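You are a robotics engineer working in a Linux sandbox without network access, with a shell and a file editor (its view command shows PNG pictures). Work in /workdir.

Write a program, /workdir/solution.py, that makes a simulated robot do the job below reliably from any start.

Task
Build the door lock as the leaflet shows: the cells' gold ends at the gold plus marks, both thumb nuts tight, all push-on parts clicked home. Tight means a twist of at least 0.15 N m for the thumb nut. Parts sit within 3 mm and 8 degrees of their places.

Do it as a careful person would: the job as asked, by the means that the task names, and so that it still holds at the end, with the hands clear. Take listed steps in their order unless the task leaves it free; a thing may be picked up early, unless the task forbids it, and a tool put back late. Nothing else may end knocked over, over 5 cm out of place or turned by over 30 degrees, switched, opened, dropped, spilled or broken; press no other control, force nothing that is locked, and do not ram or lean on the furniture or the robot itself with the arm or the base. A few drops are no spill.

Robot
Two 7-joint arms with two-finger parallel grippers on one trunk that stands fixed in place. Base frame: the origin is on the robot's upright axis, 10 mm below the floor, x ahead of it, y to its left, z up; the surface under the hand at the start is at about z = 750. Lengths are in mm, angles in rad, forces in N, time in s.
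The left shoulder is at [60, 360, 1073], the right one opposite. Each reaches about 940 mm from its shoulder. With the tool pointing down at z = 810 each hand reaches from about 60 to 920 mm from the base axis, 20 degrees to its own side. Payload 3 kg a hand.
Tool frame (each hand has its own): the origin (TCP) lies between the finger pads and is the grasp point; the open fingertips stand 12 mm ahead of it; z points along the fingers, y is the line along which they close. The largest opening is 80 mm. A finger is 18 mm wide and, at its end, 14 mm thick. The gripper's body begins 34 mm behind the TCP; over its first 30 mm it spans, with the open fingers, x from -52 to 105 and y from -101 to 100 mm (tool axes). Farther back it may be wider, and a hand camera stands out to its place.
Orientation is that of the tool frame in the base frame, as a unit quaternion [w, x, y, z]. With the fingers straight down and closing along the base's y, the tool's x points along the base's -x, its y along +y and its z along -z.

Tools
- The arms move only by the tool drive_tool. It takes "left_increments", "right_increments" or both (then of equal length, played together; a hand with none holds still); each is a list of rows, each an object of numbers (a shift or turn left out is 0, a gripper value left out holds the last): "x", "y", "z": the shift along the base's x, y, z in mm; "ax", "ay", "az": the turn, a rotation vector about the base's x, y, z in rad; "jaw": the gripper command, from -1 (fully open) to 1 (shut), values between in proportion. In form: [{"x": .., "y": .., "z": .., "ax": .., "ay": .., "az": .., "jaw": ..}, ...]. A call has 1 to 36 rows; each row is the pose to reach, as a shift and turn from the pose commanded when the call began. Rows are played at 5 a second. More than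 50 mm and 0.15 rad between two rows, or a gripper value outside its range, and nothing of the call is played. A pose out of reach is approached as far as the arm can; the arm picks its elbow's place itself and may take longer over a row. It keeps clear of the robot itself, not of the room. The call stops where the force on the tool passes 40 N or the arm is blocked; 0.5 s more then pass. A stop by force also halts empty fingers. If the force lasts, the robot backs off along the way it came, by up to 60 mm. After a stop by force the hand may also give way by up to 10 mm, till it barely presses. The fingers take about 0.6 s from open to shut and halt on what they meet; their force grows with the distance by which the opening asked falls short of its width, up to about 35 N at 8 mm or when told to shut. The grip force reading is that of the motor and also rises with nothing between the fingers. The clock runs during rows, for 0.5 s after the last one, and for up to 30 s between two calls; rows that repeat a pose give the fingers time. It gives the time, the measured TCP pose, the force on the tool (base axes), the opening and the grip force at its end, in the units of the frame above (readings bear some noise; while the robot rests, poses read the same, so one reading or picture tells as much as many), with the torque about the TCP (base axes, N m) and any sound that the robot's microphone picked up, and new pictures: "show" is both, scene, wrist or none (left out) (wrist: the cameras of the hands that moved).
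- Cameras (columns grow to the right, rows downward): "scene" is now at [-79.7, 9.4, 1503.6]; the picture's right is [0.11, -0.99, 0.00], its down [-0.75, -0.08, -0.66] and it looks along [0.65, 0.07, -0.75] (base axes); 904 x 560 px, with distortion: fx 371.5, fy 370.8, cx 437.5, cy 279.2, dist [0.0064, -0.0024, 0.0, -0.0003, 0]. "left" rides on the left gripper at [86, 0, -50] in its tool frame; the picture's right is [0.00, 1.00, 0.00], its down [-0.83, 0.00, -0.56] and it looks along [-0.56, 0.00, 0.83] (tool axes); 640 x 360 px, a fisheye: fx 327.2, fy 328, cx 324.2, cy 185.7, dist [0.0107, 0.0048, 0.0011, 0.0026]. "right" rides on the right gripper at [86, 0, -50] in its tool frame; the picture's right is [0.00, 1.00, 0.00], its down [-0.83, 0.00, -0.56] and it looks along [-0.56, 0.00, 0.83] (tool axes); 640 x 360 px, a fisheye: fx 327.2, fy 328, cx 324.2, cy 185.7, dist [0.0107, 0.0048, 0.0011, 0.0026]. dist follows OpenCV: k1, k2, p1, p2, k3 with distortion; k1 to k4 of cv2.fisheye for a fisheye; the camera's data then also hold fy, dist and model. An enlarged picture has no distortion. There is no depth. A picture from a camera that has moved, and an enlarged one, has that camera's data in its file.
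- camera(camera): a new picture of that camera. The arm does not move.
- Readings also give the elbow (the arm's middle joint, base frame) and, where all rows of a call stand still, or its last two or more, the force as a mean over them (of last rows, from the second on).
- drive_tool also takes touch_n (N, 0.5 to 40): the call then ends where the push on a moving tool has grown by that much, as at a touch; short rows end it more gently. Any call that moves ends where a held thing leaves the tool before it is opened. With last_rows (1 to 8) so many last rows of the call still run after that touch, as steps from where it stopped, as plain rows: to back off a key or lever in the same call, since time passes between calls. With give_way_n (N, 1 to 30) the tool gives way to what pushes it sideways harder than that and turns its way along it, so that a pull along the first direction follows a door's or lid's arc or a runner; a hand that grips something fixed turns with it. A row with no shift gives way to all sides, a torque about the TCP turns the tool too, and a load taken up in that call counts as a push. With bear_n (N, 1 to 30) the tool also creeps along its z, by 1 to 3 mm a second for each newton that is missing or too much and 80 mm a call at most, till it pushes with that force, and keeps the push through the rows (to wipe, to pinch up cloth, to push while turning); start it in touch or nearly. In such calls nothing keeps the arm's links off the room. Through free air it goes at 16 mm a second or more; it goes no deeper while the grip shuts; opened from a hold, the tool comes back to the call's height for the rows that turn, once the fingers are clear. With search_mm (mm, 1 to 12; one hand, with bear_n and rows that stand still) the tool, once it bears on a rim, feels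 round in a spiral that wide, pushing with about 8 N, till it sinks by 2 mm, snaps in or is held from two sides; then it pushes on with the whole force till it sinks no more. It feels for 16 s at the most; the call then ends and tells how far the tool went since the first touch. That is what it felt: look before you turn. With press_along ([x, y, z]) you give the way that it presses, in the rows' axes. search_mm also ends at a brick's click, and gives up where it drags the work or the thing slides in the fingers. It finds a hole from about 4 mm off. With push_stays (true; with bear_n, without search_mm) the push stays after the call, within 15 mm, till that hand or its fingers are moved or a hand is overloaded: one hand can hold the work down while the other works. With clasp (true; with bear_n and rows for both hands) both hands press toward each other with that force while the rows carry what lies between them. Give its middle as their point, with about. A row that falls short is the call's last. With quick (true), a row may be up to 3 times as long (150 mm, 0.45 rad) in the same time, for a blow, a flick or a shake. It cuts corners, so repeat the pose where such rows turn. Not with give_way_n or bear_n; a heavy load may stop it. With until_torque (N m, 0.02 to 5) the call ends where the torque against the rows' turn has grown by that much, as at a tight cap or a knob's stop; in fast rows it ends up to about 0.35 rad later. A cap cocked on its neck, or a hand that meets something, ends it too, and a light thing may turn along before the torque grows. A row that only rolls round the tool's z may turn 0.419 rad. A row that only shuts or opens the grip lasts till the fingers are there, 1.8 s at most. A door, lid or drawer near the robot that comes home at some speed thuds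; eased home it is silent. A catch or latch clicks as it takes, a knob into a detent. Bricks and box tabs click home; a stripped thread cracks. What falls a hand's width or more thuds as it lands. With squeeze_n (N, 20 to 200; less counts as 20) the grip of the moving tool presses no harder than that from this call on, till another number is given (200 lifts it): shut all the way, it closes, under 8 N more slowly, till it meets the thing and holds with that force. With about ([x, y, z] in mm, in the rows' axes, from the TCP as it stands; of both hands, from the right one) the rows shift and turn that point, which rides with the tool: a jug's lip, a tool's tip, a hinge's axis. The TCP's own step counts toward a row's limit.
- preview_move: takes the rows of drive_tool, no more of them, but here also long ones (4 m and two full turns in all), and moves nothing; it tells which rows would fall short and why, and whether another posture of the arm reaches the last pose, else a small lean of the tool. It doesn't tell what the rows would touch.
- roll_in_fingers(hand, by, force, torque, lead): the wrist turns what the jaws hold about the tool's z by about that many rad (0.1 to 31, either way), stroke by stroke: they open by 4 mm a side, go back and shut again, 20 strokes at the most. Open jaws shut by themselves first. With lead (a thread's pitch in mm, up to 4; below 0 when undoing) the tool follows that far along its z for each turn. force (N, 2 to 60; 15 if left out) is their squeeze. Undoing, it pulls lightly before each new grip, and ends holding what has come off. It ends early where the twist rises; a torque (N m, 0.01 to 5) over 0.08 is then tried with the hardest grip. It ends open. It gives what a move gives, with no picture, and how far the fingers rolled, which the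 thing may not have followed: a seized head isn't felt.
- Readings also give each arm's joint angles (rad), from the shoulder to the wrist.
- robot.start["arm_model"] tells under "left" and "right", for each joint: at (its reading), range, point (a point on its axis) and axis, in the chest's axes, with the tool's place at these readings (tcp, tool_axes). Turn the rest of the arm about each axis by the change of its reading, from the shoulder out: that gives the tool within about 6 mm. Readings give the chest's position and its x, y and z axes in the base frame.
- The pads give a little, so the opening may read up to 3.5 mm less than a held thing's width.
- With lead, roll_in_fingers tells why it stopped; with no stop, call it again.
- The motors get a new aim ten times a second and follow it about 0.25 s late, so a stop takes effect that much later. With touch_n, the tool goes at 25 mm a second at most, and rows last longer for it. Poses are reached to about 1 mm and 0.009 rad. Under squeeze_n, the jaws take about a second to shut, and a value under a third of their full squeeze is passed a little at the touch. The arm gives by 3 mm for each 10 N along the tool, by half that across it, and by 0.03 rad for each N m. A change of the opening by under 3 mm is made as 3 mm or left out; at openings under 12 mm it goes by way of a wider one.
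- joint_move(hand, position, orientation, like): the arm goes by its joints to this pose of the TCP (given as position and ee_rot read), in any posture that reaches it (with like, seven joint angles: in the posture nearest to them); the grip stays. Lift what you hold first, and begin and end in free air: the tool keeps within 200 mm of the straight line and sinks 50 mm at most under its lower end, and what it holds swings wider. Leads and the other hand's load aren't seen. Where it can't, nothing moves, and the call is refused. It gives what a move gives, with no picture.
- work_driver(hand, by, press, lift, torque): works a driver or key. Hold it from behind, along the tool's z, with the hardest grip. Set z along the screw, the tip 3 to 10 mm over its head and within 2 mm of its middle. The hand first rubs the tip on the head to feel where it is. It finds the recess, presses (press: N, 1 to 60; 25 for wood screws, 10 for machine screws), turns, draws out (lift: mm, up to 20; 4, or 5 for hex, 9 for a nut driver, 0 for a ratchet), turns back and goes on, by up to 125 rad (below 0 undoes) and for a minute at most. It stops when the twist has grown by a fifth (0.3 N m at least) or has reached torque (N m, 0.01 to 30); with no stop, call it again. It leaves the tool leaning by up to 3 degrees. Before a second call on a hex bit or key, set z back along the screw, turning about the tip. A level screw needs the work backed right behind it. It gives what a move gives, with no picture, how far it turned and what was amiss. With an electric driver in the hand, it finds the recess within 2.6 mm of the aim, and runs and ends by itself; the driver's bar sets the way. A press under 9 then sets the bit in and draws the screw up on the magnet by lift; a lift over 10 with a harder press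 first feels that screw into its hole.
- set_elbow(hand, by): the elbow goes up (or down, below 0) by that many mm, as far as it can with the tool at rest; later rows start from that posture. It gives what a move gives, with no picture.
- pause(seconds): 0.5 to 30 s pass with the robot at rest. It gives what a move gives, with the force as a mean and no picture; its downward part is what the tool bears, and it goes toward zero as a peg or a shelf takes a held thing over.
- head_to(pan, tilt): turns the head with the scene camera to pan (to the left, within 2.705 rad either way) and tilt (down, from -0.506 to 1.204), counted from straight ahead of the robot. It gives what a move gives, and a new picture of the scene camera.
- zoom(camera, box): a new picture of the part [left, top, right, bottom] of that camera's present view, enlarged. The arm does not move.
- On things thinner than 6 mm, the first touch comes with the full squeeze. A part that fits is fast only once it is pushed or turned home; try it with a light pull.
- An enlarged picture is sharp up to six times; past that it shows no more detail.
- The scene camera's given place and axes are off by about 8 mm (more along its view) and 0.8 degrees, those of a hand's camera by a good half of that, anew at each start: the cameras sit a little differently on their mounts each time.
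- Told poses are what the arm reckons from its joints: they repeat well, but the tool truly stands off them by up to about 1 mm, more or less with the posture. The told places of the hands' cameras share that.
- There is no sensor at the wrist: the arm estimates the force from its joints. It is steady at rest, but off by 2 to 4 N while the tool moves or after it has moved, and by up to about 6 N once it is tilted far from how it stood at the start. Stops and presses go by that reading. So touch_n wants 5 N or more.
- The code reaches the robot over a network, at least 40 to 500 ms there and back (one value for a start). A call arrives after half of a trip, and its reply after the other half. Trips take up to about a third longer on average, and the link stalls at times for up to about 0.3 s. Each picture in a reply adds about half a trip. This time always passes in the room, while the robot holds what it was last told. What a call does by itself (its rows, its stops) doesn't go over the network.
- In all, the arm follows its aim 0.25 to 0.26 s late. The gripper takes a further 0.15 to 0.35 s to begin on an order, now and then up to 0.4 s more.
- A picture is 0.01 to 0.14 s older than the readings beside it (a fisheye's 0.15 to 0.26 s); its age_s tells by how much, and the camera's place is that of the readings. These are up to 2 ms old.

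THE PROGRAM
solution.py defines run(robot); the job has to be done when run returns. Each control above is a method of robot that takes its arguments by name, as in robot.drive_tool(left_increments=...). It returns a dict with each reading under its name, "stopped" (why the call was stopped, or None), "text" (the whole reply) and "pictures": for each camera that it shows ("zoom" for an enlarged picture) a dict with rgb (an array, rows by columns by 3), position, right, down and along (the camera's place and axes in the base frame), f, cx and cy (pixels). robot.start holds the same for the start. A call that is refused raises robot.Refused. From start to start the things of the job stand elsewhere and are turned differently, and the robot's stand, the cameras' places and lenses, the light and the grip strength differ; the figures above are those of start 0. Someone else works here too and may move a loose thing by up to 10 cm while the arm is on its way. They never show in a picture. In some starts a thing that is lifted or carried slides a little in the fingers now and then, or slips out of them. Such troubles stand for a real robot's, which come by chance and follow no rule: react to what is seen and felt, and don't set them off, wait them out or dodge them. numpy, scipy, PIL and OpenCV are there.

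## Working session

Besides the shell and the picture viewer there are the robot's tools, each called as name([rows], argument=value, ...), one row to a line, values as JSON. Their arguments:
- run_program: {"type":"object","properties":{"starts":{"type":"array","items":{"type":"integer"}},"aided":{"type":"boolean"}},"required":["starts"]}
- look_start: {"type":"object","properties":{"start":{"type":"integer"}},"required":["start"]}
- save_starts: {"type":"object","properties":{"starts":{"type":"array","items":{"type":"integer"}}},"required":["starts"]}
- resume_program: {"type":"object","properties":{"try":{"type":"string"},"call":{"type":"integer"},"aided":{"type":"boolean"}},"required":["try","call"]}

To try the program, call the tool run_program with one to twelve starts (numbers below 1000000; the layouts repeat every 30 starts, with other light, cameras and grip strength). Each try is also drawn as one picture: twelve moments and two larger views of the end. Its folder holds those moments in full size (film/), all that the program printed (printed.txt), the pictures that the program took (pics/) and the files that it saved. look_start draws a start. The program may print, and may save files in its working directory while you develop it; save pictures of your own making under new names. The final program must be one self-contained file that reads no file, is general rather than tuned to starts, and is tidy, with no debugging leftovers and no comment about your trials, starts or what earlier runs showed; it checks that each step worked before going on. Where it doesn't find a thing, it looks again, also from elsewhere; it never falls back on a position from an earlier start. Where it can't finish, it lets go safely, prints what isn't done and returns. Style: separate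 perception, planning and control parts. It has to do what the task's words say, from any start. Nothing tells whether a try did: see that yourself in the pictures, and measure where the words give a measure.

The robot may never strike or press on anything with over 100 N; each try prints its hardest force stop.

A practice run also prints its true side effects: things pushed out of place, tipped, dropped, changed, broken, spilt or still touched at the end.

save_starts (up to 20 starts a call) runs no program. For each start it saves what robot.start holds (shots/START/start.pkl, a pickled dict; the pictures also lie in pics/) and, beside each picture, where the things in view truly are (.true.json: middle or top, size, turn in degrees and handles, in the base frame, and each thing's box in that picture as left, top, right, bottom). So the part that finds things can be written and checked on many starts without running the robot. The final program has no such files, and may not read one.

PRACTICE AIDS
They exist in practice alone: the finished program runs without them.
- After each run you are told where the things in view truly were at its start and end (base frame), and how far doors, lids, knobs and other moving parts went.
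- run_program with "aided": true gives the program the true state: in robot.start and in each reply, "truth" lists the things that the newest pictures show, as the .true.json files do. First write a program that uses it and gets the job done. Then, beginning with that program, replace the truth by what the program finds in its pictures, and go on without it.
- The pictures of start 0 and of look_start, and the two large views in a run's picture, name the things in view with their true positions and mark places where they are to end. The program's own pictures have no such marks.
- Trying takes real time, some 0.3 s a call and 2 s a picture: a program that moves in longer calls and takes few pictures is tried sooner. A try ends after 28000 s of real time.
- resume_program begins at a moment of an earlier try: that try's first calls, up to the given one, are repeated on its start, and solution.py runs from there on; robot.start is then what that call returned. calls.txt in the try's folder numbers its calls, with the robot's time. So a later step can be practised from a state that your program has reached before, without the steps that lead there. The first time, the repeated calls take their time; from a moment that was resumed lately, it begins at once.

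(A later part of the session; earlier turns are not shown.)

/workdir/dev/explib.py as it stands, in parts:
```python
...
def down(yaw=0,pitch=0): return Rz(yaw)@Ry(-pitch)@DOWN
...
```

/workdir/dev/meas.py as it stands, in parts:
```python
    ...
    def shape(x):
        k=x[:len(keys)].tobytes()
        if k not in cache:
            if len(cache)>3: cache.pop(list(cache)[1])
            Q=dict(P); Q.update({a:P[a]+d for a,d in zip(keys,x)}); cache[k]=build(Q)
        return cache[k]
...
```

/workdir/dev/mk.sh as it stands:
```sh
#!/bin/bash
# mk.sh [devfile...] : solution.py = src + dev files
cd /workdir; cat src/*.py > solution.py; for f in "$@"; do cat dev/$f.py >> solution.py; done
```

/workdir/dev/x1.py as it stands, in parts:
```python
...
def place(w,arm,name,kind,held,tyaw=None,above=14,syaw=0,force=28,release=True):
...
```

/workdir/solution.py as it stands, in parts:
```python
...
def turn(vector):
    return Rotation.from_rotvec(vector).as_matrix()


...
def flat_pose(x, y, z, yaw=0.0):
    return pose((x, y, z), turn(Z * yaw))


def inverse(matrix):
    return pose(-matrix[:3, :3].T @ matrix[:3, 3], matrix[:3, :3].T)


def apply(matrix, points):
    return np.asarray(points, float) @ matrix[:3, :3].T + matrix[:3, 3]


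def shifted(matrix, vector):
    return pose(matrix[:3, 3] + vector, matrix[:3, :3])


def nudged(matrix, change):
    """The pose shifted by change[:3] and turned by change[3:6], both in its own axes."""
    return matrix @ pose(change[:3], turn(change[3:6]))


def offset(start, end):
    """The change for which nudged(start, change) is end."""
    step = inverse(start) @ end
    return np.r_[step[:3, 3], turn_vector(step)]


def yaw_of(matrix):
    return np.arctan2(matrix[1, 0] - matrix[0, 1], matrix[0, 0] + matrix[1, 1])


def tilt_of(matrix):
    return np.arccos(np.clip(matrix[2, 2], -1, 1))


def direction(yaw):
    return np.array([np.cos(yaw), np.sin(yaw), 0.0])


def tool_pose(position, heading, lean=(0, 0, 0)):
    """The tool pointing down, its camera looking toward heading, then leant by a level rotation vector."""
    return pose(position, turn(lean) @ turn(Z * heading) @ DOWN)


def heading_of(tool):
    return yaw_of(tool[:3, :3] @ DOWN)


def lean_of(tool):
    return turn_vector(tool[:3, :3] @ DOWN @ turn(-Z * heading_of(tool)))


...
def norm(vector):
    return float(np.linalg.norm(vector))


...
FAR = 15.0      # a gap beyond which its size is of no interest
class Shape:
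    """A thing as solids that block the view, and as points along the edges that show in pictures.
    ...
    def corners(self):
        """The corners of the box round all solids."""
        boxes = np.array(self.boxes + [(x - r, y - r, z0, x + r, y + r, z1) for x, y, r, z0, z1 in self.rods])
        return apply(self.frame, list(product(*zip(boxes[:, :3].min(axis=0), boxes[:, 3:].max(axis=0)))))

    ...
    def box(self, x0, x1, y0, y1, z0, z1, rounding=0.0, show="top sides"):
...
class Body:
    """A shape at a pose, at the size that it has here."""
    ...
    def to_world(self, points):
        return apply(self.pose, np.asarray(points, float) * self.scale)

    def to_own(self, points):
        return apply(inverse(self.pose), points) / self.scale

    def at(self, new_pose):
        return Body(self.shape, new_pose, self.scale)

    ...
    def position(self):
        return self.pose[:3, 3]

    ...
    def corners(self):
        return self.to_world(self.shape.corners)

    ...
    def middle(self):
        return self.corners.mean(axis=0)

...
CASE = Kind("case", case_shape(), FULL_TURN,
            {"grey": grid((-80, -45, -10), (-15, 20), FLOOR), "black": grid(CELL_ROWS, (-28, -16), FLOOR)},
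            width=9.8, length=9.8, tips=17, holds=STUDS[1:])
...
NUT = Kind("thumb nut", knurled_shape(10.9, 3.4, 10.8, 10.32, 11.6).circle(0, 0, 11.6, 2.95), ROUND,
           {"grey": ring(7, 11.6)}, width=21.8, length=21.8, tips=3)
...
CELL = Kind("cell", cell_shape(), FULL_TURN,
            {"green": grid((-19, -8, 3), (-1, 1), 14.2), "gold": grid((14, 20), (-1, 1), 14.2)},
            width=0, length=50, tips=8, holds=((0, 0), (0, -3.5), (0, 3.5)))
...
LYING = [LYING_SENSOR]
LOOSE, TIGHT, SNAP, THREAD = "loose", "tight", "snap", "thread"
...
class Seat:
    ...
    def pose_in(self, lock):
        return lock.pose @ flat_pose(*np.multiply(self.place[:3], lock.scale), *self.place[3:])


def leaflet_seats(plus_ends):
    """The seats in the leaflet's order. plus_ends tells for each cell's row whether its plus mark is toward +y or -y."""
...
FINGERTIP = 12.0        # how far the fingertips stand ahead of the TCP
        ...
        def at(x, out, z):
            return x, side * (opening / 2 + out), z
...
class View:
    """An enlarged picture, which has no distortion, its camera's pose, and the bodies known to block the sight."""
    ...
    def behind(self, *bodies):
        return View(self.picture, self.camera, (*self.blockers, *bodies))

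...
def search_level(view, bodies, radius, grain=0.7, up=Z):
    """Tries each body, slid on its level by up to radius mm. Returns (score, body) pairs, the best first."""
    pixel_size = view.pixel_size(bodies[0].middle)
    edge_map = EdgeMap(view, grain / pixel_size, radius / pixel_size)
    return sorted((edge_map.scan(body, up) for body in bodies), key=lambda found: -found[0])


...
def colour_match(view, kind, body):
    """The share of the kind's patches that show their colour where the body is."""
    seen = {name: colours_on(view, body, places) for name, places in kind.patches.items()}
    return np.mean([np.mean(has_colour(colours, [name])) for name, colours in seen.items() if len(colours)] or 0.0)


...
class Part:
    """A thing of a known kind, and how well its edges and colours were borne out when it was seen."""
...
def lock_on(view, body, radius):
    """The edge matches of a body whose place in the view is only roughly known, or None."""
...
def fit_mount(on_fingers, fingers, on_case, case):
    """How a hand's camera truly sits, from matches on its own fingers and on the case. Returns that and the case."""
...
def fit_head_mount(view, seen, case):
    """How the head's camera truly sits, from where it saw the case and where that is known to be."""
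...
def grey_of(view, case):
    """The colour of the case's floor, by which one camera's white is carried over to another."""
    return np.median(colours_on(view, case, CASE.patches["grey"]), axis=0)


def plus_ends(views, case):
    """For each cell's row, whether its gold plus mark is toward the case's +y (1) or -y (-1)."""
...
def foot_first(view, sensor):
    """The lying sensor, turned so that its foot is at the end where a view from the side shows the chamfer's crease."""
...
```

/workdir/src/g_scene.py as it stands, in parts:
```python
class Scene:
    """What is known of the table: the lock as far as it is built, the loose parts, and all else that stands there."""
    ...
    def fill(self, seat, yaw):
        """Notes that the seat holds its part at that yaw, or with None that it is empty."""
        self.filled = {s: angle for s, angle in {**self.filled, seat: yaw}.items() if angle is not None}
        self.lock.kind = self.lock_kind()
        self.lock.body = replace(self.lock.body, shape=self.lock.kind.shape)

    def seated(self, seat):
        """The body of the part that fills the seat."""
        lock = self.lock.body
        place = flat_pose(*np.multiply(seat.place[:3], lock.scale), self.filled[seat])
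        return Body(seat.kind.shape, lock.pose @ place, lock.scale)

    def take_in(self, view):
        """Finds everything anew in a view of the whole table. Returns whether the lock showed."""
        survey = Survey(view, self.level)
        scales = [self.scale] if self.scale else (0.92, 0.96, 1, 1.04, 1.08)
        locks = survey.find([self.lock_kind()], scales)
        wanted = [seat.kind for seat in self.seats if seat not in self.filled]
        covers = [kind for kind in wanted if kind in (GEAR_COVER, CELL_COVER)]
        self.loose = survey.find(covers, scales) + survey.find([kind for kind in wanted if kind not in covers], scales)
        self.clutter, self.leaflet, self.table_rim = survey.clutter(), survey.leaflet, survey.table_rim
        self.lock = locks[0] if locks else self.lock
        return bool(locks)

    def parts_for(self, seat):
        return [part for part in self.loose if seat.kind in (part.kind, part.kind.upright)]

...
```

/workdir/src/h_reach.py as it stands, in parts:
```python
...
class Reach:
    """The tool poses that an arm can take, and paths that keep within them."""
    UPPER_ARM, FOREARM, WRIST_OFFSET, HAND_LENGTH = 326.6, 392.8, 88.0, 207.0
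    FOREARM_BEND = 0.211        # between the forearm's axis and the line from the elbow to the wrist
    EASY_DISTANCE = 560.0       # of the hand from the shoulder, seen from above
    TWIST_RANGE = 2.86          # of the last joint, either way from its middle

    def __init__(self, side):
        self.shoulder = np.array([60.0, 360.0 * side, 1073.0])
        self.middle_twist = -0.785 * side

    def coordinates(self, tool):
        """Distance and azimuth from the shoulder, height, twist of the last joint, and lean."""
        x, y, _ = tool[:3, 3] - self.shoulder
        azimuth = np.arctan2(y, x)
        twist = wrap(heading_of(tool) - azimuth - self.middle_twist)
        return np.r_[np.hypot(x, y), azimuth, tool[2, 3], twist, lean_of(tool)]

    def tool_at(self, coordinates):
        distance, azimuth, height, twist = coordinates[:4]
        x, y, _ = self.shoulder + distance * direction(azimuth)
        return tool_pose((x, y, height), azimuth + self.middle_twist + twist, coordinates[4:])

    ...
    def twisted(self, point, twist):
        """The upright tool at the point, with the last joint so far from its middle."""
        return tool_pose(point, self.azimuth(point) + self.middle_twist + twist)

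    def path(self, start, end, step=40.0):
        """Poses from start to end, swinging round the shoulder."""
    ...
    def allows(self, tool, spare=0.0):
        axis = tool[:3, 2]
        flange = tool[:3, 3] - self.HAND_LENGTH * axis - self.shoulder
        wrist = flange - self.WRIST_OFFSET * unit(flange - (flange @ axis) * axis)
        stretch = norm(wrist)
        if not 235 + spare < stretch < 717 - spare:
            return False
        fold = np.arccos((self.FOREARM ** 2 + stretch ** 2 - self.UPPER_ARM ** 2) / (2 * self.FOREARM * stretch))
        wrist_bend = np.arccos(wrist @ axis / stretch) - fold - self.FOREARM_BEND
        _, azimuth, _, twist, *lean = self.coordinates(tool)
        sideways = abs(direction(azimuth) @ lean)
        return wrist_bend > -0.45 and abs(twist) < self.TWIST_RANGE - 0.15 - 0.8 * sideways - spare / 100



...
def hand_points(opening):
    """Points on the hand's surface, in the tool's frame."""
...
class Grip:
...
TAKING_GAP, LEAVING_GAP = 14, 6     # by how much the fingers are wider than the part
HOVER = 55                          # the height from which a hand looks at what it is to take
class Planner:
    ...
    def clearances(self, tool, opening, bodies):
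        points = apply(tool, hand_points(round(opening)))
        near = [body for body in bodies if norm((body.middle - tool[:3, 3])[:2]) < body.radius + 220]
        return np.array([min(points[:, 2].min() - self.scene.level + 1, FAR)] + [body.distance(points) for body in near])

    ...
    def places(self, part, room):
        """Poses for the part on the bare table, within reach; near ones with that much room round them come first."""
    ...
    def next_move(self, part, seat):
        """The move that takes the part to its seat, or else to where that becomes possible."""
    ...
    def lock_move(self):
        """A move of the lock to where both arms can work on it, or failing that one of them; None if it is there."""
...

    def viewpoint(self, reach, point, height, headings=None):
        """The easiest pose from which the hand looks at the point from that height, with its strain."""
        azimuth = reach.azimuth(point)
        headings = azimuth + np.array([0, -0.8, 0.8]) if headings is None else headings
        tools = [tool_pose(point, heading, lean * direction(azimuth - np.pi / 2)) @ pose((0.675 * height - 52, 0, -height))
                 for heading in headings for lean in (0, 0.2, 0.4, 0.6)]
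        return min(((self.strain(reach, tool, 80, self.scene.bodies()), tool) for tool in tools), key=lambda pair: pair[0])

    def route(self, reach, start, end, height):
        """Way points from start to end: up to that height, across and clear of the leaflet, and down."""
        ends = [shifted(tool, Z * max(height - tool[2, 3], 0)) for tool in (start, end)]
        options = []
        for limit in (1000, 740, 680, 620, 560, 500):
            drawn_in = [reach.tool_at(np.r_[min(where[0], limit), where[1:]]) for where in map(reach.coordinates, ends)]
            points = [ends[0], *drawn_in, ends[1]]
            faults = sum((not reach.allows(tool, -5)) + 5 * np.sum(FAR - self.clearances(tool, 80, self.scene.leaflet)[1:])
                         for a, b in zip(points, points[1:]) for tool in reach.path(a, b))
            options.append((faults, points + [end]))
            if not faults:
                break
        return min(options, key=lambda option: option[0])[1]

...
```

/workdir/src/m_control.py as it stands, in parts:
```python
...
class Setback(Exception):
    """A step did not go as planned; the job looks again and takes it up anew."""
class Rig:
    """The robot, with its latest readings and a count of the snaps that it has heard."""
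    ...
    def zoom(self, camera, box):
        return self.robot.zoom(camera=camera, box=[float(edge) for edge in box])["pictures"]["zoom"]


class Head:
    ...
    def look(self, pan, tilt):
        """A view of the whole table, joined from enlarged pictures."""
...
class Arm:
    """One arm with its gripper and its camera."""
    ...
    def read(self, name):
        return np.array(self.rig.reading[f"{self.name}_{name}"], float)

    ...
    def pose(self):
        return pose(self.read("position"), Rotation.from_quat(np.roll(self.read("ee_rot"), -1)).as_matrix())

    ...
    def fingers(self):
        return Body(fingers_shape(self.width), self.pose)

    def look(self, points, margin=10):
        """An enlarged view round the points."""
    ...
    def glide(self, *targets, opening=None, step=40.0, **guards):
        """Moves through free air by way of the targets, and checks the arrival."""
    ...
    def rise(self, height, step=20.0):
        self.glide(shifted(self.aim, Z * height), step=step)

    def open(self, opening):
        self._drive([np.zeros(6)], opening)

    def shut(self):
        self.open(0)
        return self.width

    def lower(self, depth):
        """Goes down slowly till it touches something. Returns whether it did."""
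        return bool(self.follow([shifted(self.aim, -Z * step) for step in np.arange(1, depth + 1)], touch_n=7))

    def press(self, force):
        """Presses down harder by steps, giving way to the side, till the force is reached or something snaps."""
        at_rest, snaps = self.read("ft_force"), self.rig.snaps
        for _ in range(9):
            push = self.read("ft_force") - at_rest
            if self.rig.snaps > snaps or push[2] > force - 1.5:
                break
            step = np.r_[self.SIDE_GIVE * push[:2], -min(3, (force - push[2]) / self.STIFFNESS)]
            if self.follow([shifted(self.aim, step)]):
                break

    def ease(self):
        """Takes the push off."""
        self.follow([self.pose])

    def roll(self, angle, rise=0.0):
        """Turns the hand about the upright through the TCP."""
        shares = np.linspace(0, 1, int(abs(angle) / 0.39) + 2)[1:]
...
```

```bash
cd /workdir
python - <<'E'
def sub(path, old, new):
    s=open(path).read(); assert old in s, (path, old); open(path,'w').write(s.replace(old,new,1))
p='src/h_reach.py'
sub(p,'"""Distance and azimuth from the shoulder, height, twist of the last joint, and lean."""','"""Distance and azimuth from the shoulder, height, twist of the last joint, and lean sideways and inward."""')
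sub(p,'tool[2, 3], twist, lean_of(tool)]','tool[2, 3], twist, turn(-Z * azimuth) @ lean_of(tool)]')
sub(p,'azimuth + self.middle_twist + twist, coordinates[4:])','azimuth + self.middle_twist + twist, turn(Z * azimuth) @ coordinates[4:])')
sub(p,'''        _, azimuth, _, twist, *lean = self.coordinates(tool)
        sideways = abs(direction(azimuth) @ lean)
        return wrist_bend > -0.45 and abs(twist) < self.TWIST_RANGE - 0.15 - 0.8 * sideways - spare / 100''','''        twist, sideways = np.abs(self.coordinates(tool)[3:5])
        return min(wrist_bend + 0.5, 1.95 - wrist_bend, 0.62 - sideways, self.TWIST_RANGE - twist - 0.8 * sideways) > spare / 100''')
sub(p,'TWIST_RANGE = 2.86 ','TWIST_RANGE = 2.72 ')
s=open(p).read()
i=s.index('    def route(self')
s=s[:i]+'''    def route(self, reach, start, end, floor, load=()):
        """Way points from start to end: up, across clear of the leaflet with hand and load above floor, and down."""
        def track(points):
            return [points[0]] + [tool for a, b in zip(points, points[1:]) for tool in reach.path(a, b)]

        options, outline = [], np.vstack([hand_points(80), *load])
        for limit in (1000, 740, 680, 620, 560, 500):
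            drawn_in = [reach.tool_at(np.r_[min(where[0], limit), where[1:]]) for where in map(reach.coordinates, (start, end))]
            height = floor - min(np.min(outline @ tool[2, :3]) for tool in track(drawn_in))
            points = [shifted(tool, Z * max(height - tool[2, 3], 0)) for tool in (start, *drawn_in, end)]
            faults = sum((not reach.allows(tool)) + 5 * np.sum(FAR - self.clearances(tool, 80, self.scene.leaflet)[1:])
                         for tool in track(points))
            options.append((faults, points + [end]))
            if not faults:
                break
        return min(options, key=lambda option: option[0])[1]

    def carrying_floor(self, reach, start, end, part):
        """How high the part's underside has to be to pass over what stands between start and end."""
        track = np.array([tool[:2, 3] for tool in [start] + reach.path(start, end, 20)])
        below = [body for body in self.scene.bodies(but=part) if body not in self.scene.leaflet and
                 np.linalg.norm(track - body.middle[:2], axis=1).min() < body.radius + 1.4 * part.body.radius + 100]
        return max([self.scene.level + 12] + [body.corners[:, 2].max() for body in below]) + 6 + 0.1 * part.body.radius

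'''
open(p,'w').write(s)
E
cat > src/p_job.py <<'E'

# =====================================================================================
# Job
# =====================================================================================

@dataclass
class Load:
    """A part in an arm's fingers."""
    arm: Arm
    part: Part
    hold: np.ndarray        # the part's pose in the tool's frame
    width: float

    @property
    def body(self):
        return self.part.body.at(self.arm.pose @ self.hold)

    @property
    def is_held(self):
        return self.arm.width > 0.6 * self.width

    def tool_for(self, goal):
        return goal @ inverse(self.hold)


class Job:
    ATTEMPTS = 7
    FIRM_PUSH = 32.0
    HEAD_AIMS = ((0, 0.8), (0.15, 0.76), (-0.15, 0.84))

    def __init__(self, robot):
        self.rig, self.scene = Rig(robot), Scene()
        self.head = Head(self.rig)
        self.arms = {arm.reach: arm for arm in (Arm(self.rig, "left"), Arm(self.rig, "right"))}
        self.load = None
        self.snapped = set()
        self.surveys = 0

    @property
    def planner(self):
        return Planner(self.scene, list(self.arms))

    def run(self):
        undone = ["the whole job"]
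        if self.persist("finding the case", self.get_ready):
            undone = [seat.kind.name for seat in self.scene.seats]
            for seat in self.scene.seats:
                if not self.persist(f"fitting the {seat.kind.name}", partial(self.install, seat)):
                    break
                undone.pop(0)
        self.persist("clearing the hands", self.withdraw, looking=False)
        print("Not done: " + ", ".join(undone) if undone else "The door lock is built.")

    def persist(self, name, step, looking=True):
        """Tries a step until it works, with free hands and a new look at the table after each setback."""
        for attempt in range(self.ATTEMPTS):
            try:
                if attempt and looking and self.scene.seats:
                    self.survey()
                step()
                return True
            except Setback as setback:
                print(f"Setback in {name}: {setback}")
        return False

    # Looking

    def survey(self):
        self.withdraw()
        view = self.head.look(*self.HEAD_AIMS[self.surveys % len(self.HEAD_AIMS)])
        self.surveys += 1
        if not self.scene.take_in(view):
            raise Setback("the case is not in sight")
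        return view

    def get_ready(self):
        """Finds the case, learns from it the parts' size and how the cameras sit, and then finds the parts."""
        scene, overview = self.scene, self.survey()
        seen = scene.lock.body
        (first, views), (second, more_views) = (self.calibrate(arm, overview, seen) for arm in self.arms.values())
        if norm(first.position - second.position) > 5 or abs(first.scale - second.scale) > 0.015:
            raise Setback("the hands' cameras disagree about the case")
        case = Body(seen.shape, nudged(first.pose, offset(first.pose, second.pose) / 2), (first.scale + second.scale) / 2)
        self.head.camera.mount_error = fit_head_mount(overview, seen, case)
        scene.level, scene.scale = case.position[2], case.scale
        scene.seats = leaflet_seats(plus_ends(views + more_views, case))
        scene.take_in(View(overview.picture, self.head.camera))
        scene.lock.body = case

    def calibrate(self, arm, overview, seen):
        """Calibrates a hand's camera on its fingers and the case. Returns the case and the views of it."""
        views = []
        for height in (220, 120):
            strain, tool = self.planner.viewpoint(arm.reach, seen.position, height)
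            if strain < np.inf:
                self.travel(arm, tool, 80)
                views.append(arm.look(seen.corners, 5))
        on_case = [lock_on(view, seen, 40) for view in views]
        pads = [apply(arm.pose, list(product((-9, 9), (38 * side, 58 * side), (-6, 12)))) for side in (-1, 1)]
        on_fingers = [lock_on(View(arm.look(pad, 25).picture, arm.camera), arm.fingers, 14) for pad in pads]
        if not views or not all(on_case + on_fingers):
            raise Setback(f"the {arm.name} camera does not make out the case and the fingers")
        arm.camera.mount_error, case = fit_mount(on_fingers, arm.fingers, on_case, seen)
        views = [View(view.picture, arm.camera, view.blockers) for view in views]
        arm.camera.white *= grey_of(views[-1], case) / grey_of(overview, seen)
        return case, views

    def look_at(self, arm, part, margin=10):
        others = [other.body for other in [self.scene.lock] + self.scene.loose if other is not part]
        near = [body for body in others if norm(body.middle - part.body.middle) < body.radius + part.body.radius + 40]
        return arm.look(part.body.corners, margin).behind(*near)

    def find_part(self, arm, part):
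        """Makes sure that the part is about where it was seen, and notes where exactly. Returns the view."""
        view = self.look_at(arm, part, 35)
        seen = spot(view, part.kind, [part.body], 12)
        if seen.support < 0.45 or seen.merit < 1.0:
            raise Setback(f"the {part.kind.name} is not where it was")
        part.body = seen.body
        return view

    def find_lock(self, arm, point, *blockers):
        """Notes where exactly the lock is, by its edges round the point."""
        lock = self.scene.lock.body
        edges = lock.to_world(lock.shape.edges[:, :3])
        view = arm.look(edges[np.linalg.norm((edges - point)[:, :2], axis=1) < 85]).behind(*blockers)
        frame = pose(point)
        guesses = [lock.at(nudged(frame, np.r_[0, 0, 0, Z * yaw]) @ inverse(frame) @ lock.pose) for yaw in np.arange(-5, 6) * 0.02]
        best = search_level(view, guesses, 10)[0][1]
        body, share = max((fit_body([view], guess, (1.5, 1.5, 0.7, 0.003, 0.003, 0.015), frame) for guess in (lock, best)),
                          key=lambda fit: fit[1])
        if share < 0.5:
            raise Setback("the case is not where it was")
        self.scene.lock.body = body.at(flat_pose(*body.position, yaw_of(body.pose)))
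        self.scene.lock.body.pose[:3, 3] += point - self.scene.lock.body.to_world(body.to_own(point))

    def tell_ends(self, part):
        """Looks at a lying part from the side to tell its foot from its top."""
        headings = yaw_of(part.body.pose) + np.array([-1.2, -1.6, -1.9, 1.2, 1.6, 1.9])
        (strain, tool), reach = min(((self.planner.viewpoint(reach, part.body.middle, 70, headings), reach)
                                     for reach in self.arms), key=lambda option: option[0][0])
        if strain < np.inf:
            self.travel(self.arms[reach], tool, 60)
            view = self.find_part(self.arms[reach], part)
            part.body = foot_first(view, part.body)

    # Moving

    def travel(self, arm, tool, opening=None):
        """Takes the empty hand to a pose, by a way above all things, after the other one has made room."""
        for other in self.arms.values():
            if other is not arm:
                self.park(other)
        arm.glide(*self.planner.route(arm.reach, arm.aim, tool, self.scene.level + 58), opening=opening)

    def park(self, arm):
        if norm(offset(arm.aim, arm.rest)) > 0.1:
            arm.glide(*self.planner.route(arm.reach, arm.aim, arm.rest, self.scene.level + 80))

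    def withdraw(self):
        """Puts down what is held and takes both hands away."""
        if self.load and self.load.is_held:
            self.put_aside()
        self.load = None
        for arm in self.arms.values():
            self.park(arm)

    def take(self, move):
        """Grips the move's part. Returns False if it lies so differently that the move has to be planned anew."""
        arm, part, grip = self.arms[move.reach], move.part, move.grip
        planned = part.body.pose
        self.travel(arm, shifted(planned @ grip.pose, Z * HOVER), grip.width + 2 * TAKING_GAP)
        above = self.find_part(arm, part)
        if abs(offset(planned, part.body.pose)[5]) > 0.25 or not arm.reach.allows(part.body.pose @ grip.pose):
            return False
        arm.glide(shifted(part.body.pose @ grip.pose, Z * 32), opening=grip.width + TAKING_GAP, step=12)
        arm.glide(part.body.pose @ grip.pose, step=5, touch_n=10)
        part.body, _ = fit_body([above, self.look_at(arm, part)], part.body, (2, 2, 2, 0.002, 0.002, 0.03))
        if norm(offset(arm.aim, part.body.pose @ grip.pose)[:3]) > 1.0:
            arm.glide(part.body.pose @ grip.pose, step=2, touch_n=10)
        width = arm.shut()
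        hold = inverse(arm.pose) @ part.body.pose
        hold[1, 3] -= (hold @ grip.pose)[1, 3]
        if not -4 < width - grip.width < 1.5:
            arm.open(grip.width + TAKING_GAP)
            raise Setback(f"the fingers did not close on the {part.kind.name} as they should")
        self.load = Load(arm, part, hold, width)
        self.see_load((1, 0.5, 0.3, 0.01, 0.015, 0.03))
        return True

    def see_load(self, spreads):
        """Notes how the load sits in the fingers. Returns how far its corners are from where they were thought to be."""
        load, before = self.load, self.load.body
        if not load.is_held:
            raise Setback(f"the {load.part.kind.name} slipped out of the fingers")
        body, share = fit_body([load.arm.look(before.corners)], before, spreads, load.arm.pose @ pose(Z * 7))
        load.hold = inverse(load.arm.pose) @ body.pose
        return np.linalg.norm(body.corners - before.corners, axis=1).mean()

    def carry(self, goal, least_height):
        """Carries the load to above the goal."""
        arm, load, planner = self.load.arm, self.load, self.planner
        end = shifted(load.tool_for(goal), Z * least_height)
        floor = planner.carrying_floor(arm.reach, arm.aim, end, load.part)
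        points = planner.route(arm.reach, arm.aim, end, floor, [load.part.body.at(load.hold).corners])
        arm.glide(points[0], step=15)
        arm.glide(*points[1:-1], step=30)

    def release(self):
        arm, self.load = self.load.arm, None
        arm.open(arm.width + LEAVING_GAP + 1)
        arm.rise(HOVER)

    def set_down(self, goal):
        """Sets the load down on the table, after making sure that nothing has been put there."""
        load = self.load
        self.carry(goal, 20)
        self.see_load((2, 0.3, 1, 0.01, 0.08, 0.02))
        gap = 4 + 0.05 * load.part.body.radius
        load.arm.glide(shifted(load.tool_for(goal), Z * gap), step=5, touch_n=8)
        load.arm.lower(gap + 3)
        part, body = load.part, load.body
        if part.kind.upright and tilt_of(body.pose) > np.pi / 4:
            part.kind, body = part.kind.upright, Body(part.kind.upright.shape, pose(body.middle), body.scale)
        part.body = body.at(flat_pose(*body.position[:2], self.scene.level, yaw_of(body.pose)))
        self.release()

    def put_aside(self):
        load = self.load
        goal = self.planner.aside(load.arm.reach, load.part, load.body, Grip(inverse(load.hold), load.width))
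        if goal is None:
            raise Setback(f"there is no place for the {load.part.kind.name}")
        self.set_down(goal)

    def carry_out(self, move):
        if self.take(move):
            self.insert(move) if move.seat else self.set_down(move.goal)

    # Building

    def install(self, seat):
        if move := self.planner.lock_move():
            self.carry_out(move)
        parts = sorted(self.scene.parts_for(seat), key=lambda part: -part.merit)
        for _ in range(6):
            if seat in self.scene.filled:
                return self.secure(seat)
            if not parts:
                raise Setback(f"no {seat.kind.name} is in sight")
            if parts[0].kind.upright:
                self.tell_ends(parts[0])
            move = self.planner.next_move(parts[0], seat)
            if move is None:
                break
            self.carry_out(move)
        raise Setback(f"no way was found to bring the {seat.kind.name} to its seat")

    def insert(self, move):
        """Sets the load into its seat, pressing it in where it resists."""
        arm, seat, load, scene = self.load.arm, move.seat, self.load, self.scene
        turned = flat_pose(0, 0, 0, offset(seat.pose_in(scene.lock.body), move.goal)[5])
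        entry, snaps = seat.entry * scene.scale, self.rig.snaps
        self.carry(move.goal, entry + 12)
        for _ in range(3):
            if self.see_load((1.5, 0.3, 0.3, 0.01, 0.04, 0.02)) > 1.5 + 0.02 * load.part.body.radius:
                raise Setback(f"the {seat.kind.name} slid in the fingers")
            self.find_lock(arm, move.goal[:3, 3], load.body)
            home = load.tool_for(seat.pose_in(scene.lock.body) @ turned)
            arm.glide(shifted(home, Z * (entry + 7)), shifted(home, Z * (entry + 2)), step=12)
            if self.sink(arm, seat, home, snaps):
                break
            arm.glide(shifted(arm.pose, Z * (entry + 10 + home[2, 3] - arm.pose[2, 3])), step=8)
        else:
            raise Setback(f"the {seat.kind.name} does not go into its seat")
        if self.rig.snaps > snaps:
            self.snapped.add(seat)
        scene.loose.remove(load.part)
        scene.fill(seat, offset(scene.lock.body.pose, seat.pose_in(scene.lock.body) @ turned)[5])
        self.release()

    def sink(self, arm, seat, home, snaps):
        """Lowers the load toward its home. Returns whether it went in far enough to be let go."""
        def height():
            return arm.pose[2, 3] - home[2, 3]

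        enough = {LOOSE: 1.5, SNAP: 1.5, TIGHT: 1.5 + seat.short, THREAD: 7.0 * self.scene.scale}[seat.fit]
        for force in {LOOSE: (8, 12), THREAD: (8, 12), TIGHT: (14, 24), SNAP: (self.FIRM_PUSH,)}[seat.fit]:
            arm.lower(height() + 3)
            if height() < enough and seat.fit != SNAP or self.rig.snaps > snaps:
                return True
            arm.press(force)
            arm.ease()
        return height() < enough or self.rig.snaps > snaps

    def secure(self, seat):
        if seat.fit == THREAD:
            self.tighten(seat)
        elif seat.fit != LOOSE and seat not in self.snapped:
            self.push_home(seat)
        self.inspect(seat)

    def visit(self, seat, opening):
        """Brings a hand above the seat, if none is there, and finds the lock. Returns the arm."""
        top = self.scene.seated(seat).to_world(Z * seat.kind.shape.corners[:, 2].max())
        arm = min(self.arms.values(), key=lambda arm: norm(arm.aim[:3, 3] - top))
        if norm(arm.aim[:3, 3] - top) > 2 * HOVER:
            reach, tool = self.planner.pose_over(top)
            arm = self.arms[reach]
            self.travel(arm, shifted(tool, Z * HOVER), opening)
        self.find_lock(arm, top)
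        return arm

    def push_home(self, seat):
        """Pushes a seated part down with the shut fingers, and feels whether it is level with its seat."""
        arm, snaps = self.visit(seat, 40), self.rig.snaps
        top = self.scene.seated(seat).to_world(Z * seat.kind.shape.corners[:, 2].max())
        home = tool_pose(top + Z * FINGERTIP, heading_of(arm.aim))
        arm.shut()
        arm.glide(shifted(home, Z * (seat.entry + 3)), step=12)
        arm.lower(seat.entry + 6)
        arm.press(self.FIRM_PUSH)
        arm.ease()
        height = arm.pose[2, 3] - home[2, 3]
        arm.rise(15, step=10)
        arm.glide(shifted(home, Z * 45), opening=40, step=15)
        if self.rig.snaps > snaps:
            self.snapped.add(seat)
        elif height > 1.5:
            raise Setback(f"the {seat.kind.name} stands {height:.1f} mm too high")

    def inspect(self, seat):
        arm = self.visit(seat, 40)
        expected = self.scene.seated(seat)
        view = arm.look(expected.corners, 15).behind(*self.scene.neighbours(seat))
        body, share = fit_body([view], expected, (1.5, 1.5, 1.5, 0.04, 0.04, 0.04))
        miss = offset(expected.pose, body.pose)
        if Part(seat.kind, body, share, colour_match(view, seat.kind, body)).merit < 0.8:
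            raise Setback(f"the {seat.kind.name} does not show in its seat")
        if norm(miss[:3]) > 2.8 or norm(miss[3:5]) > 0.12:
            raise Setback(f"the {seat.kind.name} sits askew")

    def tighten(self, seat):
        arm = self.visit(seat, 40)
        nut = self.scene.seated(seat)
        height = 5.5
        for stroke in range(15):
            nut = self.scene.seated(seat)
            grip = Z * (NUT.tips * nut.scale + FINGERTIP)
            start = arm.reach.twisted(nut.position + Z * height + grip, 2.3)
            if stroke == 0:
                arm.open(NUT.width * nut.scale + 10)
            arm.roll(2.3 - arm.reach.coordinates(arm.aim)[3])
            arm.glide(start, step=10)
            before = self.scene.lock.body.pose
            self.find_lock(arm, nut.position, nut.at(shifted(nut.pose, Z * height)))
            nut = self.scene.seated(seat)
            seen, share = fit_body([arm.look(nut.corners, 20)], nut.at(shifted(nut.pose, Z * height)), (0.3, 0.3, 1, .005, .005, .001))
            height = seen.position[2] - nut.position[2]
            arm.glide(arm.reach.twisted(seen.position + grip, 2.3))
            log = [arm.read("moment")[2]]
            arm.shut()
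            log.append(arm.read("moment")[2])
            pieces = 1 if height > 1.5 else 4
            for _ in range(pieces):
                arm.roll(-4.6 / pieces, -0.55 / pieces * (height > 0.5))
                log.append(arm.read("moment")[2])
            force = arm.read("ft_force")
            arm.open(NUT.width * nut.scale + 10)
            log.append(arm.read("moment")[2])
            print("   nut", stroke, round(height, 2), round(share, 2), (offset(before, self.scene.lock.body.pose) * (1, 1, 1, 1, 1, 1000))[[0, 1, 2, 5]].round(1), np.round(log, 2), force)
        arm.rise(HOVER)


def run(robot):
    Job(robot).run()
E
python - <<'E'
def sub(path, old, new):
    s=open(path).read(); assert old in s, (path, old); open(path,'w').write(s.replace(old,new,1))
sub('/workdir/src/h_reach.py','''    def viewpoint(''','''    def aside(self, reach, part, held, grip):
        """A place on the table where the part can be put down as it is held, or None."""
        body, part.body = part.body, held.at(flat_pose(*held.position[:2], self.scene.level, yaw_of(held.pose)))
        places, part.body = list(self.places(part, 60)), body
        bodies = self.scene.bodies(but=part)
        return next((place for place in places if self.strain(reach, place @ grip.pose, grip.width + TAKING_GAP, bodies) < np.inf), None)

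    def pose_over(self, point):
        """The arm that gets its shut fingertips to the point most easily, and the pose for that."""
        options = [(reach, reach.twisted(point + Z * (FINGERTIP + 1), twist)) for reach in self.reaches for twist in np.arange(-6, 7) / 4]
        return min(options, key=lambda option: self.strain(*option, 0, self.scene.bodies()))

    def viewpoint(''')
sub('/workdir/src/g_scene.py','''    def take_in(''','''    def neighbours(self, seat):
        """The bodies of the lock other than the seat's own part."""
        return [replace(self.lock.body, shape=CASE.shape)] + [self.seated(other) for other in self.filled if other is not seat]

    def take_in(''')
E
cat > dev/trace.py <<'E'


# ---- dev tracing (not part of the final program) ----
import pickle, sys, time, os, traceback
np.set_printoptions(precision=2, suppress=True, linewidth=200)
_T = dict(n=0, job=None, t0=time.time(), k=0); _log = open('trace.txt', 'w', buffering=1); os.makedirs('fits', exist_ok=True); os.makedirs('state', exist_ok=True)
_print = print
def log(*a): _print(f"#{_T['n']} {_T['job'].rig.reading['clock']:.0f}s", *a, file=_log)
def print(*a):
    log(*a)
    if not str(a[0]).startswith('  '): _print(f"#{_T['n']}", *a)
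_KN = {k.name: k for k in list(globals().values()) if isinstance(k, Kind)}
_KN.update({k.name: k for k in LYING})
def _name(shape): return next((k.name for k in _KN.values() if k.shape is shape), 'lock' if isinstance(shape, Group) else '?')
class _Robot:
    def __init__(s, r): s.r, s.start, s.Refused = r, r.start, r.Refused
    def __getattr__(s, name):
        def f(**a):
            out = getattr(s.r, name)(**a); _T['n'] += 1
            ex = [l for l in out['text'].split('\n') if l.startswith(('heard', 'stopped')) and 'changed by as much' not in l]
            if ex: log('   !', name, ' | '.join(ex)[:250])
            if 'truth' in out: _T['truth'] = out['truth']
            return out
        return f
_fit = fit_body
def _keep(tag, views, body, out, spreads, frame):
    j = _T['job']; f = f"fits/{_T['n']:04d}_{tag}.pkl"
    V = [(dict(v.picture, rgb=cv2.imencode('.jpg', v.rgb, [1, 93])[1]), v.camera.mount_error, v.camera.white.copy(), [(_name(b.shape), b.pose, b.scale, b.shape.boxes[2][1] * 2 if _name(b.shape) == '?' else 0) for b in v.blockers]) for v in views]
    pickle.dump(dict(views=V, name=_name(body.shape), start=body.pose, end=out.pose, scale=body.scale, spreads=spreads, frame=frame, filled={j.scene.seats.index(s): y for s, y in j.scene.filled.items()}), open(f, 'wb'))
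def fit_body(views, body, spreads, frame=None):
    out, share = _fit(views, body, spreads, frame); fr = sys._getframe(1)
    if fr.f_code.co_name == '<genexpr>': fr = fr.f_back
    if fr.f_code.co_qualname.startswith('Job.'):
        F = pose(body.position, body.pose[:3, :3]) if frame is None else frame; d = offset(F, out.pose @ inverse(body.pose) @ F)
        log('    ', fr.f_code.co_name, _name(body.shape), d[:3].round(1), (d[3:] * 1e3).round().astype(int), 'sup', round(share, 2)); _keep(fr.f_code.co_name, views, body, out, spreads, frame)
    return out, share
_spot = spot
def spot(view, kind, guesses, radius, *a, **k):
    p = _spot(view, kind, guesses, radius, *a, **k)
    if sys._getframe(1).f_code.co_qualname.startswith('Job.'):
        d = offset(guesses[0].pose, p.body.pose); log('     spot', kind.name, d[:3].round(1), round(d[5] * 1e3), 'sup', round(p.support, 2), 'col', round(p.colour, 2)); _keep('spot', [view], guesses[0], p.body, None, None)
    return p
def _wrap(cls, name, before=None, after=None):
    f = getattr(cls, name)
    def g(self, *a, **k):
        s = before(self, *a) if before else None
        r = f(self, *a, **k)
        if after: after(self, s, r, *a)
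        return r
    setattr(cls, name, g)
def _state(j, seat):
    s = j.scene; log('==', j.scene.seats.index(seat), seat.kind.name, f"real {time.time() - _T['t0']:.0f}")
    pickle.dump(dict(seat=s.seats.index(seat), level=s.level, scale=s.scale, lock=s.lock.body.pose, filled={s.seats.index(k): y for k, y in s.filled.items()}, snapped=[s.seats.index(k) for k in j.snapped],
        parts=[(p.kind.name, p.body.pose) for p in [s.lock] + s.loose], boxes=[(b.shape.boxes, b.pose) for b in s.leaflet + s.clutter], rim=s.table_rim, n=_T['n'],
        head=(j.head.camera.mount_error, j.head.camera.white), reading={k: v for k, v in j.rig.reading.items() if k != 'pictures'},
        arms={a.name: (a.camera.mount_error, a.camera.white, a.aim, a.mount, dict(a.lens, rgb=a.lens['rgb'].shape)) for a in j.arms.values()}), open(f"state/{_T['n']}.pkl", 'wb'))
_wrap(Job, 'install', _state)
_wrap(Job, 'carry_out', lambda j, m: log('  move', m.part.kind.name, j.arms[m.reach].name, m.part.body.position.round(), '->', 'seat' if m.seat else m.goal[:3, 3].round(), 'lean', round(norm(lean_of(m.grip.pose)), 2), 'cost', round(m.cost, 1)))
_wrap(Job, 'take', None, lambda j, s, r, m: log('     took', r, 'width', round(j.arms[m.reach].width - m.grip.width, 1)))
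_wrap(Job, 'sink', lambda j, arm, seat, home, *a: _T.update(home=home), lambda j, s, r, arm, seat, home, *a: log('     sunk', seat.kind.name, r, (arm.pose - home)[:3, 3].round(1)))
_wrap(Job, 'survey', None, lambda j, s, r: log('  survey', len(j.scene.loose), 'of', len(j.scene.seats) - len(j.scene.filled), 'lock', round(j.scene.lock.merit, 2), [(p.kind.name, round(float(p.merit), 2)) for p in j.scene.loose if p.merit < 1.3]))
_wrap(Job, 'get_ready', None, lambda j, s, r: log('  ready', len(j.scene.loose), round(j.scene.level, 1), round(j.scene.scale, 3), [s.place[3] > 0 for s in j.scene.seats if s.kind is CELL], [(p.kind.name, round(float(p.merit), 2)) for p in j.scene.loose if p.merit < 1.3]))
def _home(): return next((f.f_locals['home'] for f in (sys._getframe(3),) if 'home' in f.f_locals), None)
def _touch(tag):
    def after(a, s, r, *args):
        h = _home(); log('      ', tag, round(float(args[0]), 1), r, (a.pose - (s if h is None else h))[:3, 3].round(1), a.read('ft_force'))
    return after
_wrap(Arm, 'lower', lambda a, d: a.aim, _touch('lower')); _wrap(Arm, 'press', lambda a, d: a.aim, _touch('press'))
def _restore(robot):
    D = pickle.load(open(open('/workdir/dev/resume.txt').read().strip(), 'rb'))
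    robot.start = dict(D['reading'], pictures={n: dict(v[4], rgb=np.zeros(v[4]['rgb'], np.uint8)) for n, v in D['arms'].items()})
    j = _T['job'] = Job(robot); s = j.scene; _T['n'] = D['n']
    for a in j.arms.values(): a.camera.mount_error, a.camera.white, a.aim, a.mount = D['arms'][a.name][:4]
    j.head.camera.mount_error, j.head.camera.white = D['head']
    s.level, s.scale, s.table_rim, s.seats = D['level'], D['scale'], D['rim'], leaflet_seats([1, -1, 1, -1])
    P = [Part(_KN[n], Body(_KN[n].shape, p, s.scale)) for n, p in D['parts']]; s.lock, s.loose = P[0], P[1:]
    B = [Body(Shape().box(*b[0], show=''), p) for b, p in D['boxes']]; s.leaflet, s.clutter = B[:1], B[1:]
    for k, y in D['filled'].items(): s.fill(s.seats[k], y)
    j.snapped = {s.seats[k] for k in D['snapped']}; j.get_ready = lambda: None; inst = j.install
    j.install = lambda seat: None if s.seats.index(seat) < D['seat'] else inst(seat)
    return j
def run(robot):
    robot = _Robot(robot)
    j = _T['job'] = _restore(robot) if robot.start.get('clock', 1) > 0 else Job(robot)
    if 'STOP' in globals():
        inst = j.install; j.install = lambda seat: inst(seat) if j.scene.seats.index(seat) < STOP else None
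    try: j.run()
    except Exception: log(traceback.format_exc()); _print(traceback.format_exc()[-400:])
    log('end real', round(time.time() - _T['t0']))
E
dev/mk.sh trace; python -c "exec(open('solution.py').read())"; rm -rf fits state trace.txt;  export OMP_NUM_THREADS=1
(timeout 400 python -u dev/t_plan.py runs/023_start[0-4] > /tmp/c1.txt 2>&1 & timeout 400 python -u dev/t_plan.py runs/023_start[5-9] > /tmp/c2.txt 2>&1; wait); cat /tmp/c1.txt /tmp/c2.txt | grep -oE "^_start.|FAIL [^]]*]|TIMEOUT|[a-z ]*:[LR][0-9]*\[lean 0.(70|44)[^]]*\][^]]*\]\]|\([0-9]+s\)" | tr '\n' ' '
```

```text
_start0  lying :L6[lean 0.44 [740. 340.]->[553. 539.]] _start1  lying :L5[lean 0.44 [740. 280.]->[594. 323.]] _start2  black :L5[lean 0.70 [863.  56.]->[740.  80.]]  lying :L5[lean 0.44 [560. 260.]->[553. 283.]]  batter:R8[lean 0.70 [904. -89.]->[740.  80.]] _start3  lying :L5[lean 0.44 [660. 380.]->[554. 536.]]  knob:R7[lean 0.70 [ 908. -144.]->[ 600. -180.]] _start4  lying :L6[lean 0.44 [540. 123.]->[574. 225.]] _start5  lying :L4[lean 0.44 [497. 408.]->[492. 398.]]  button:R8[lean 0.70 [ 937. -285.]->[ 740. -360.]] _start6  lying :L6[lean 0.44 [499. 241.]->[534. 265.]]  batter:R7[lean 0.70 [879. -98.]->[720. 100.]] _start7  lying :L5[lean 0.44 [415. 261.]->[554. 265.]] FAIL cell[753.  23. 736.] _start8  lying :L4[lean 0.44 [740. 460.]->[512. 578.]] FAIL cell[606. -99. 732.] _start9  lying :R6[lean 0.44 [527. 221.]->[ 473. -499.]] 
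```

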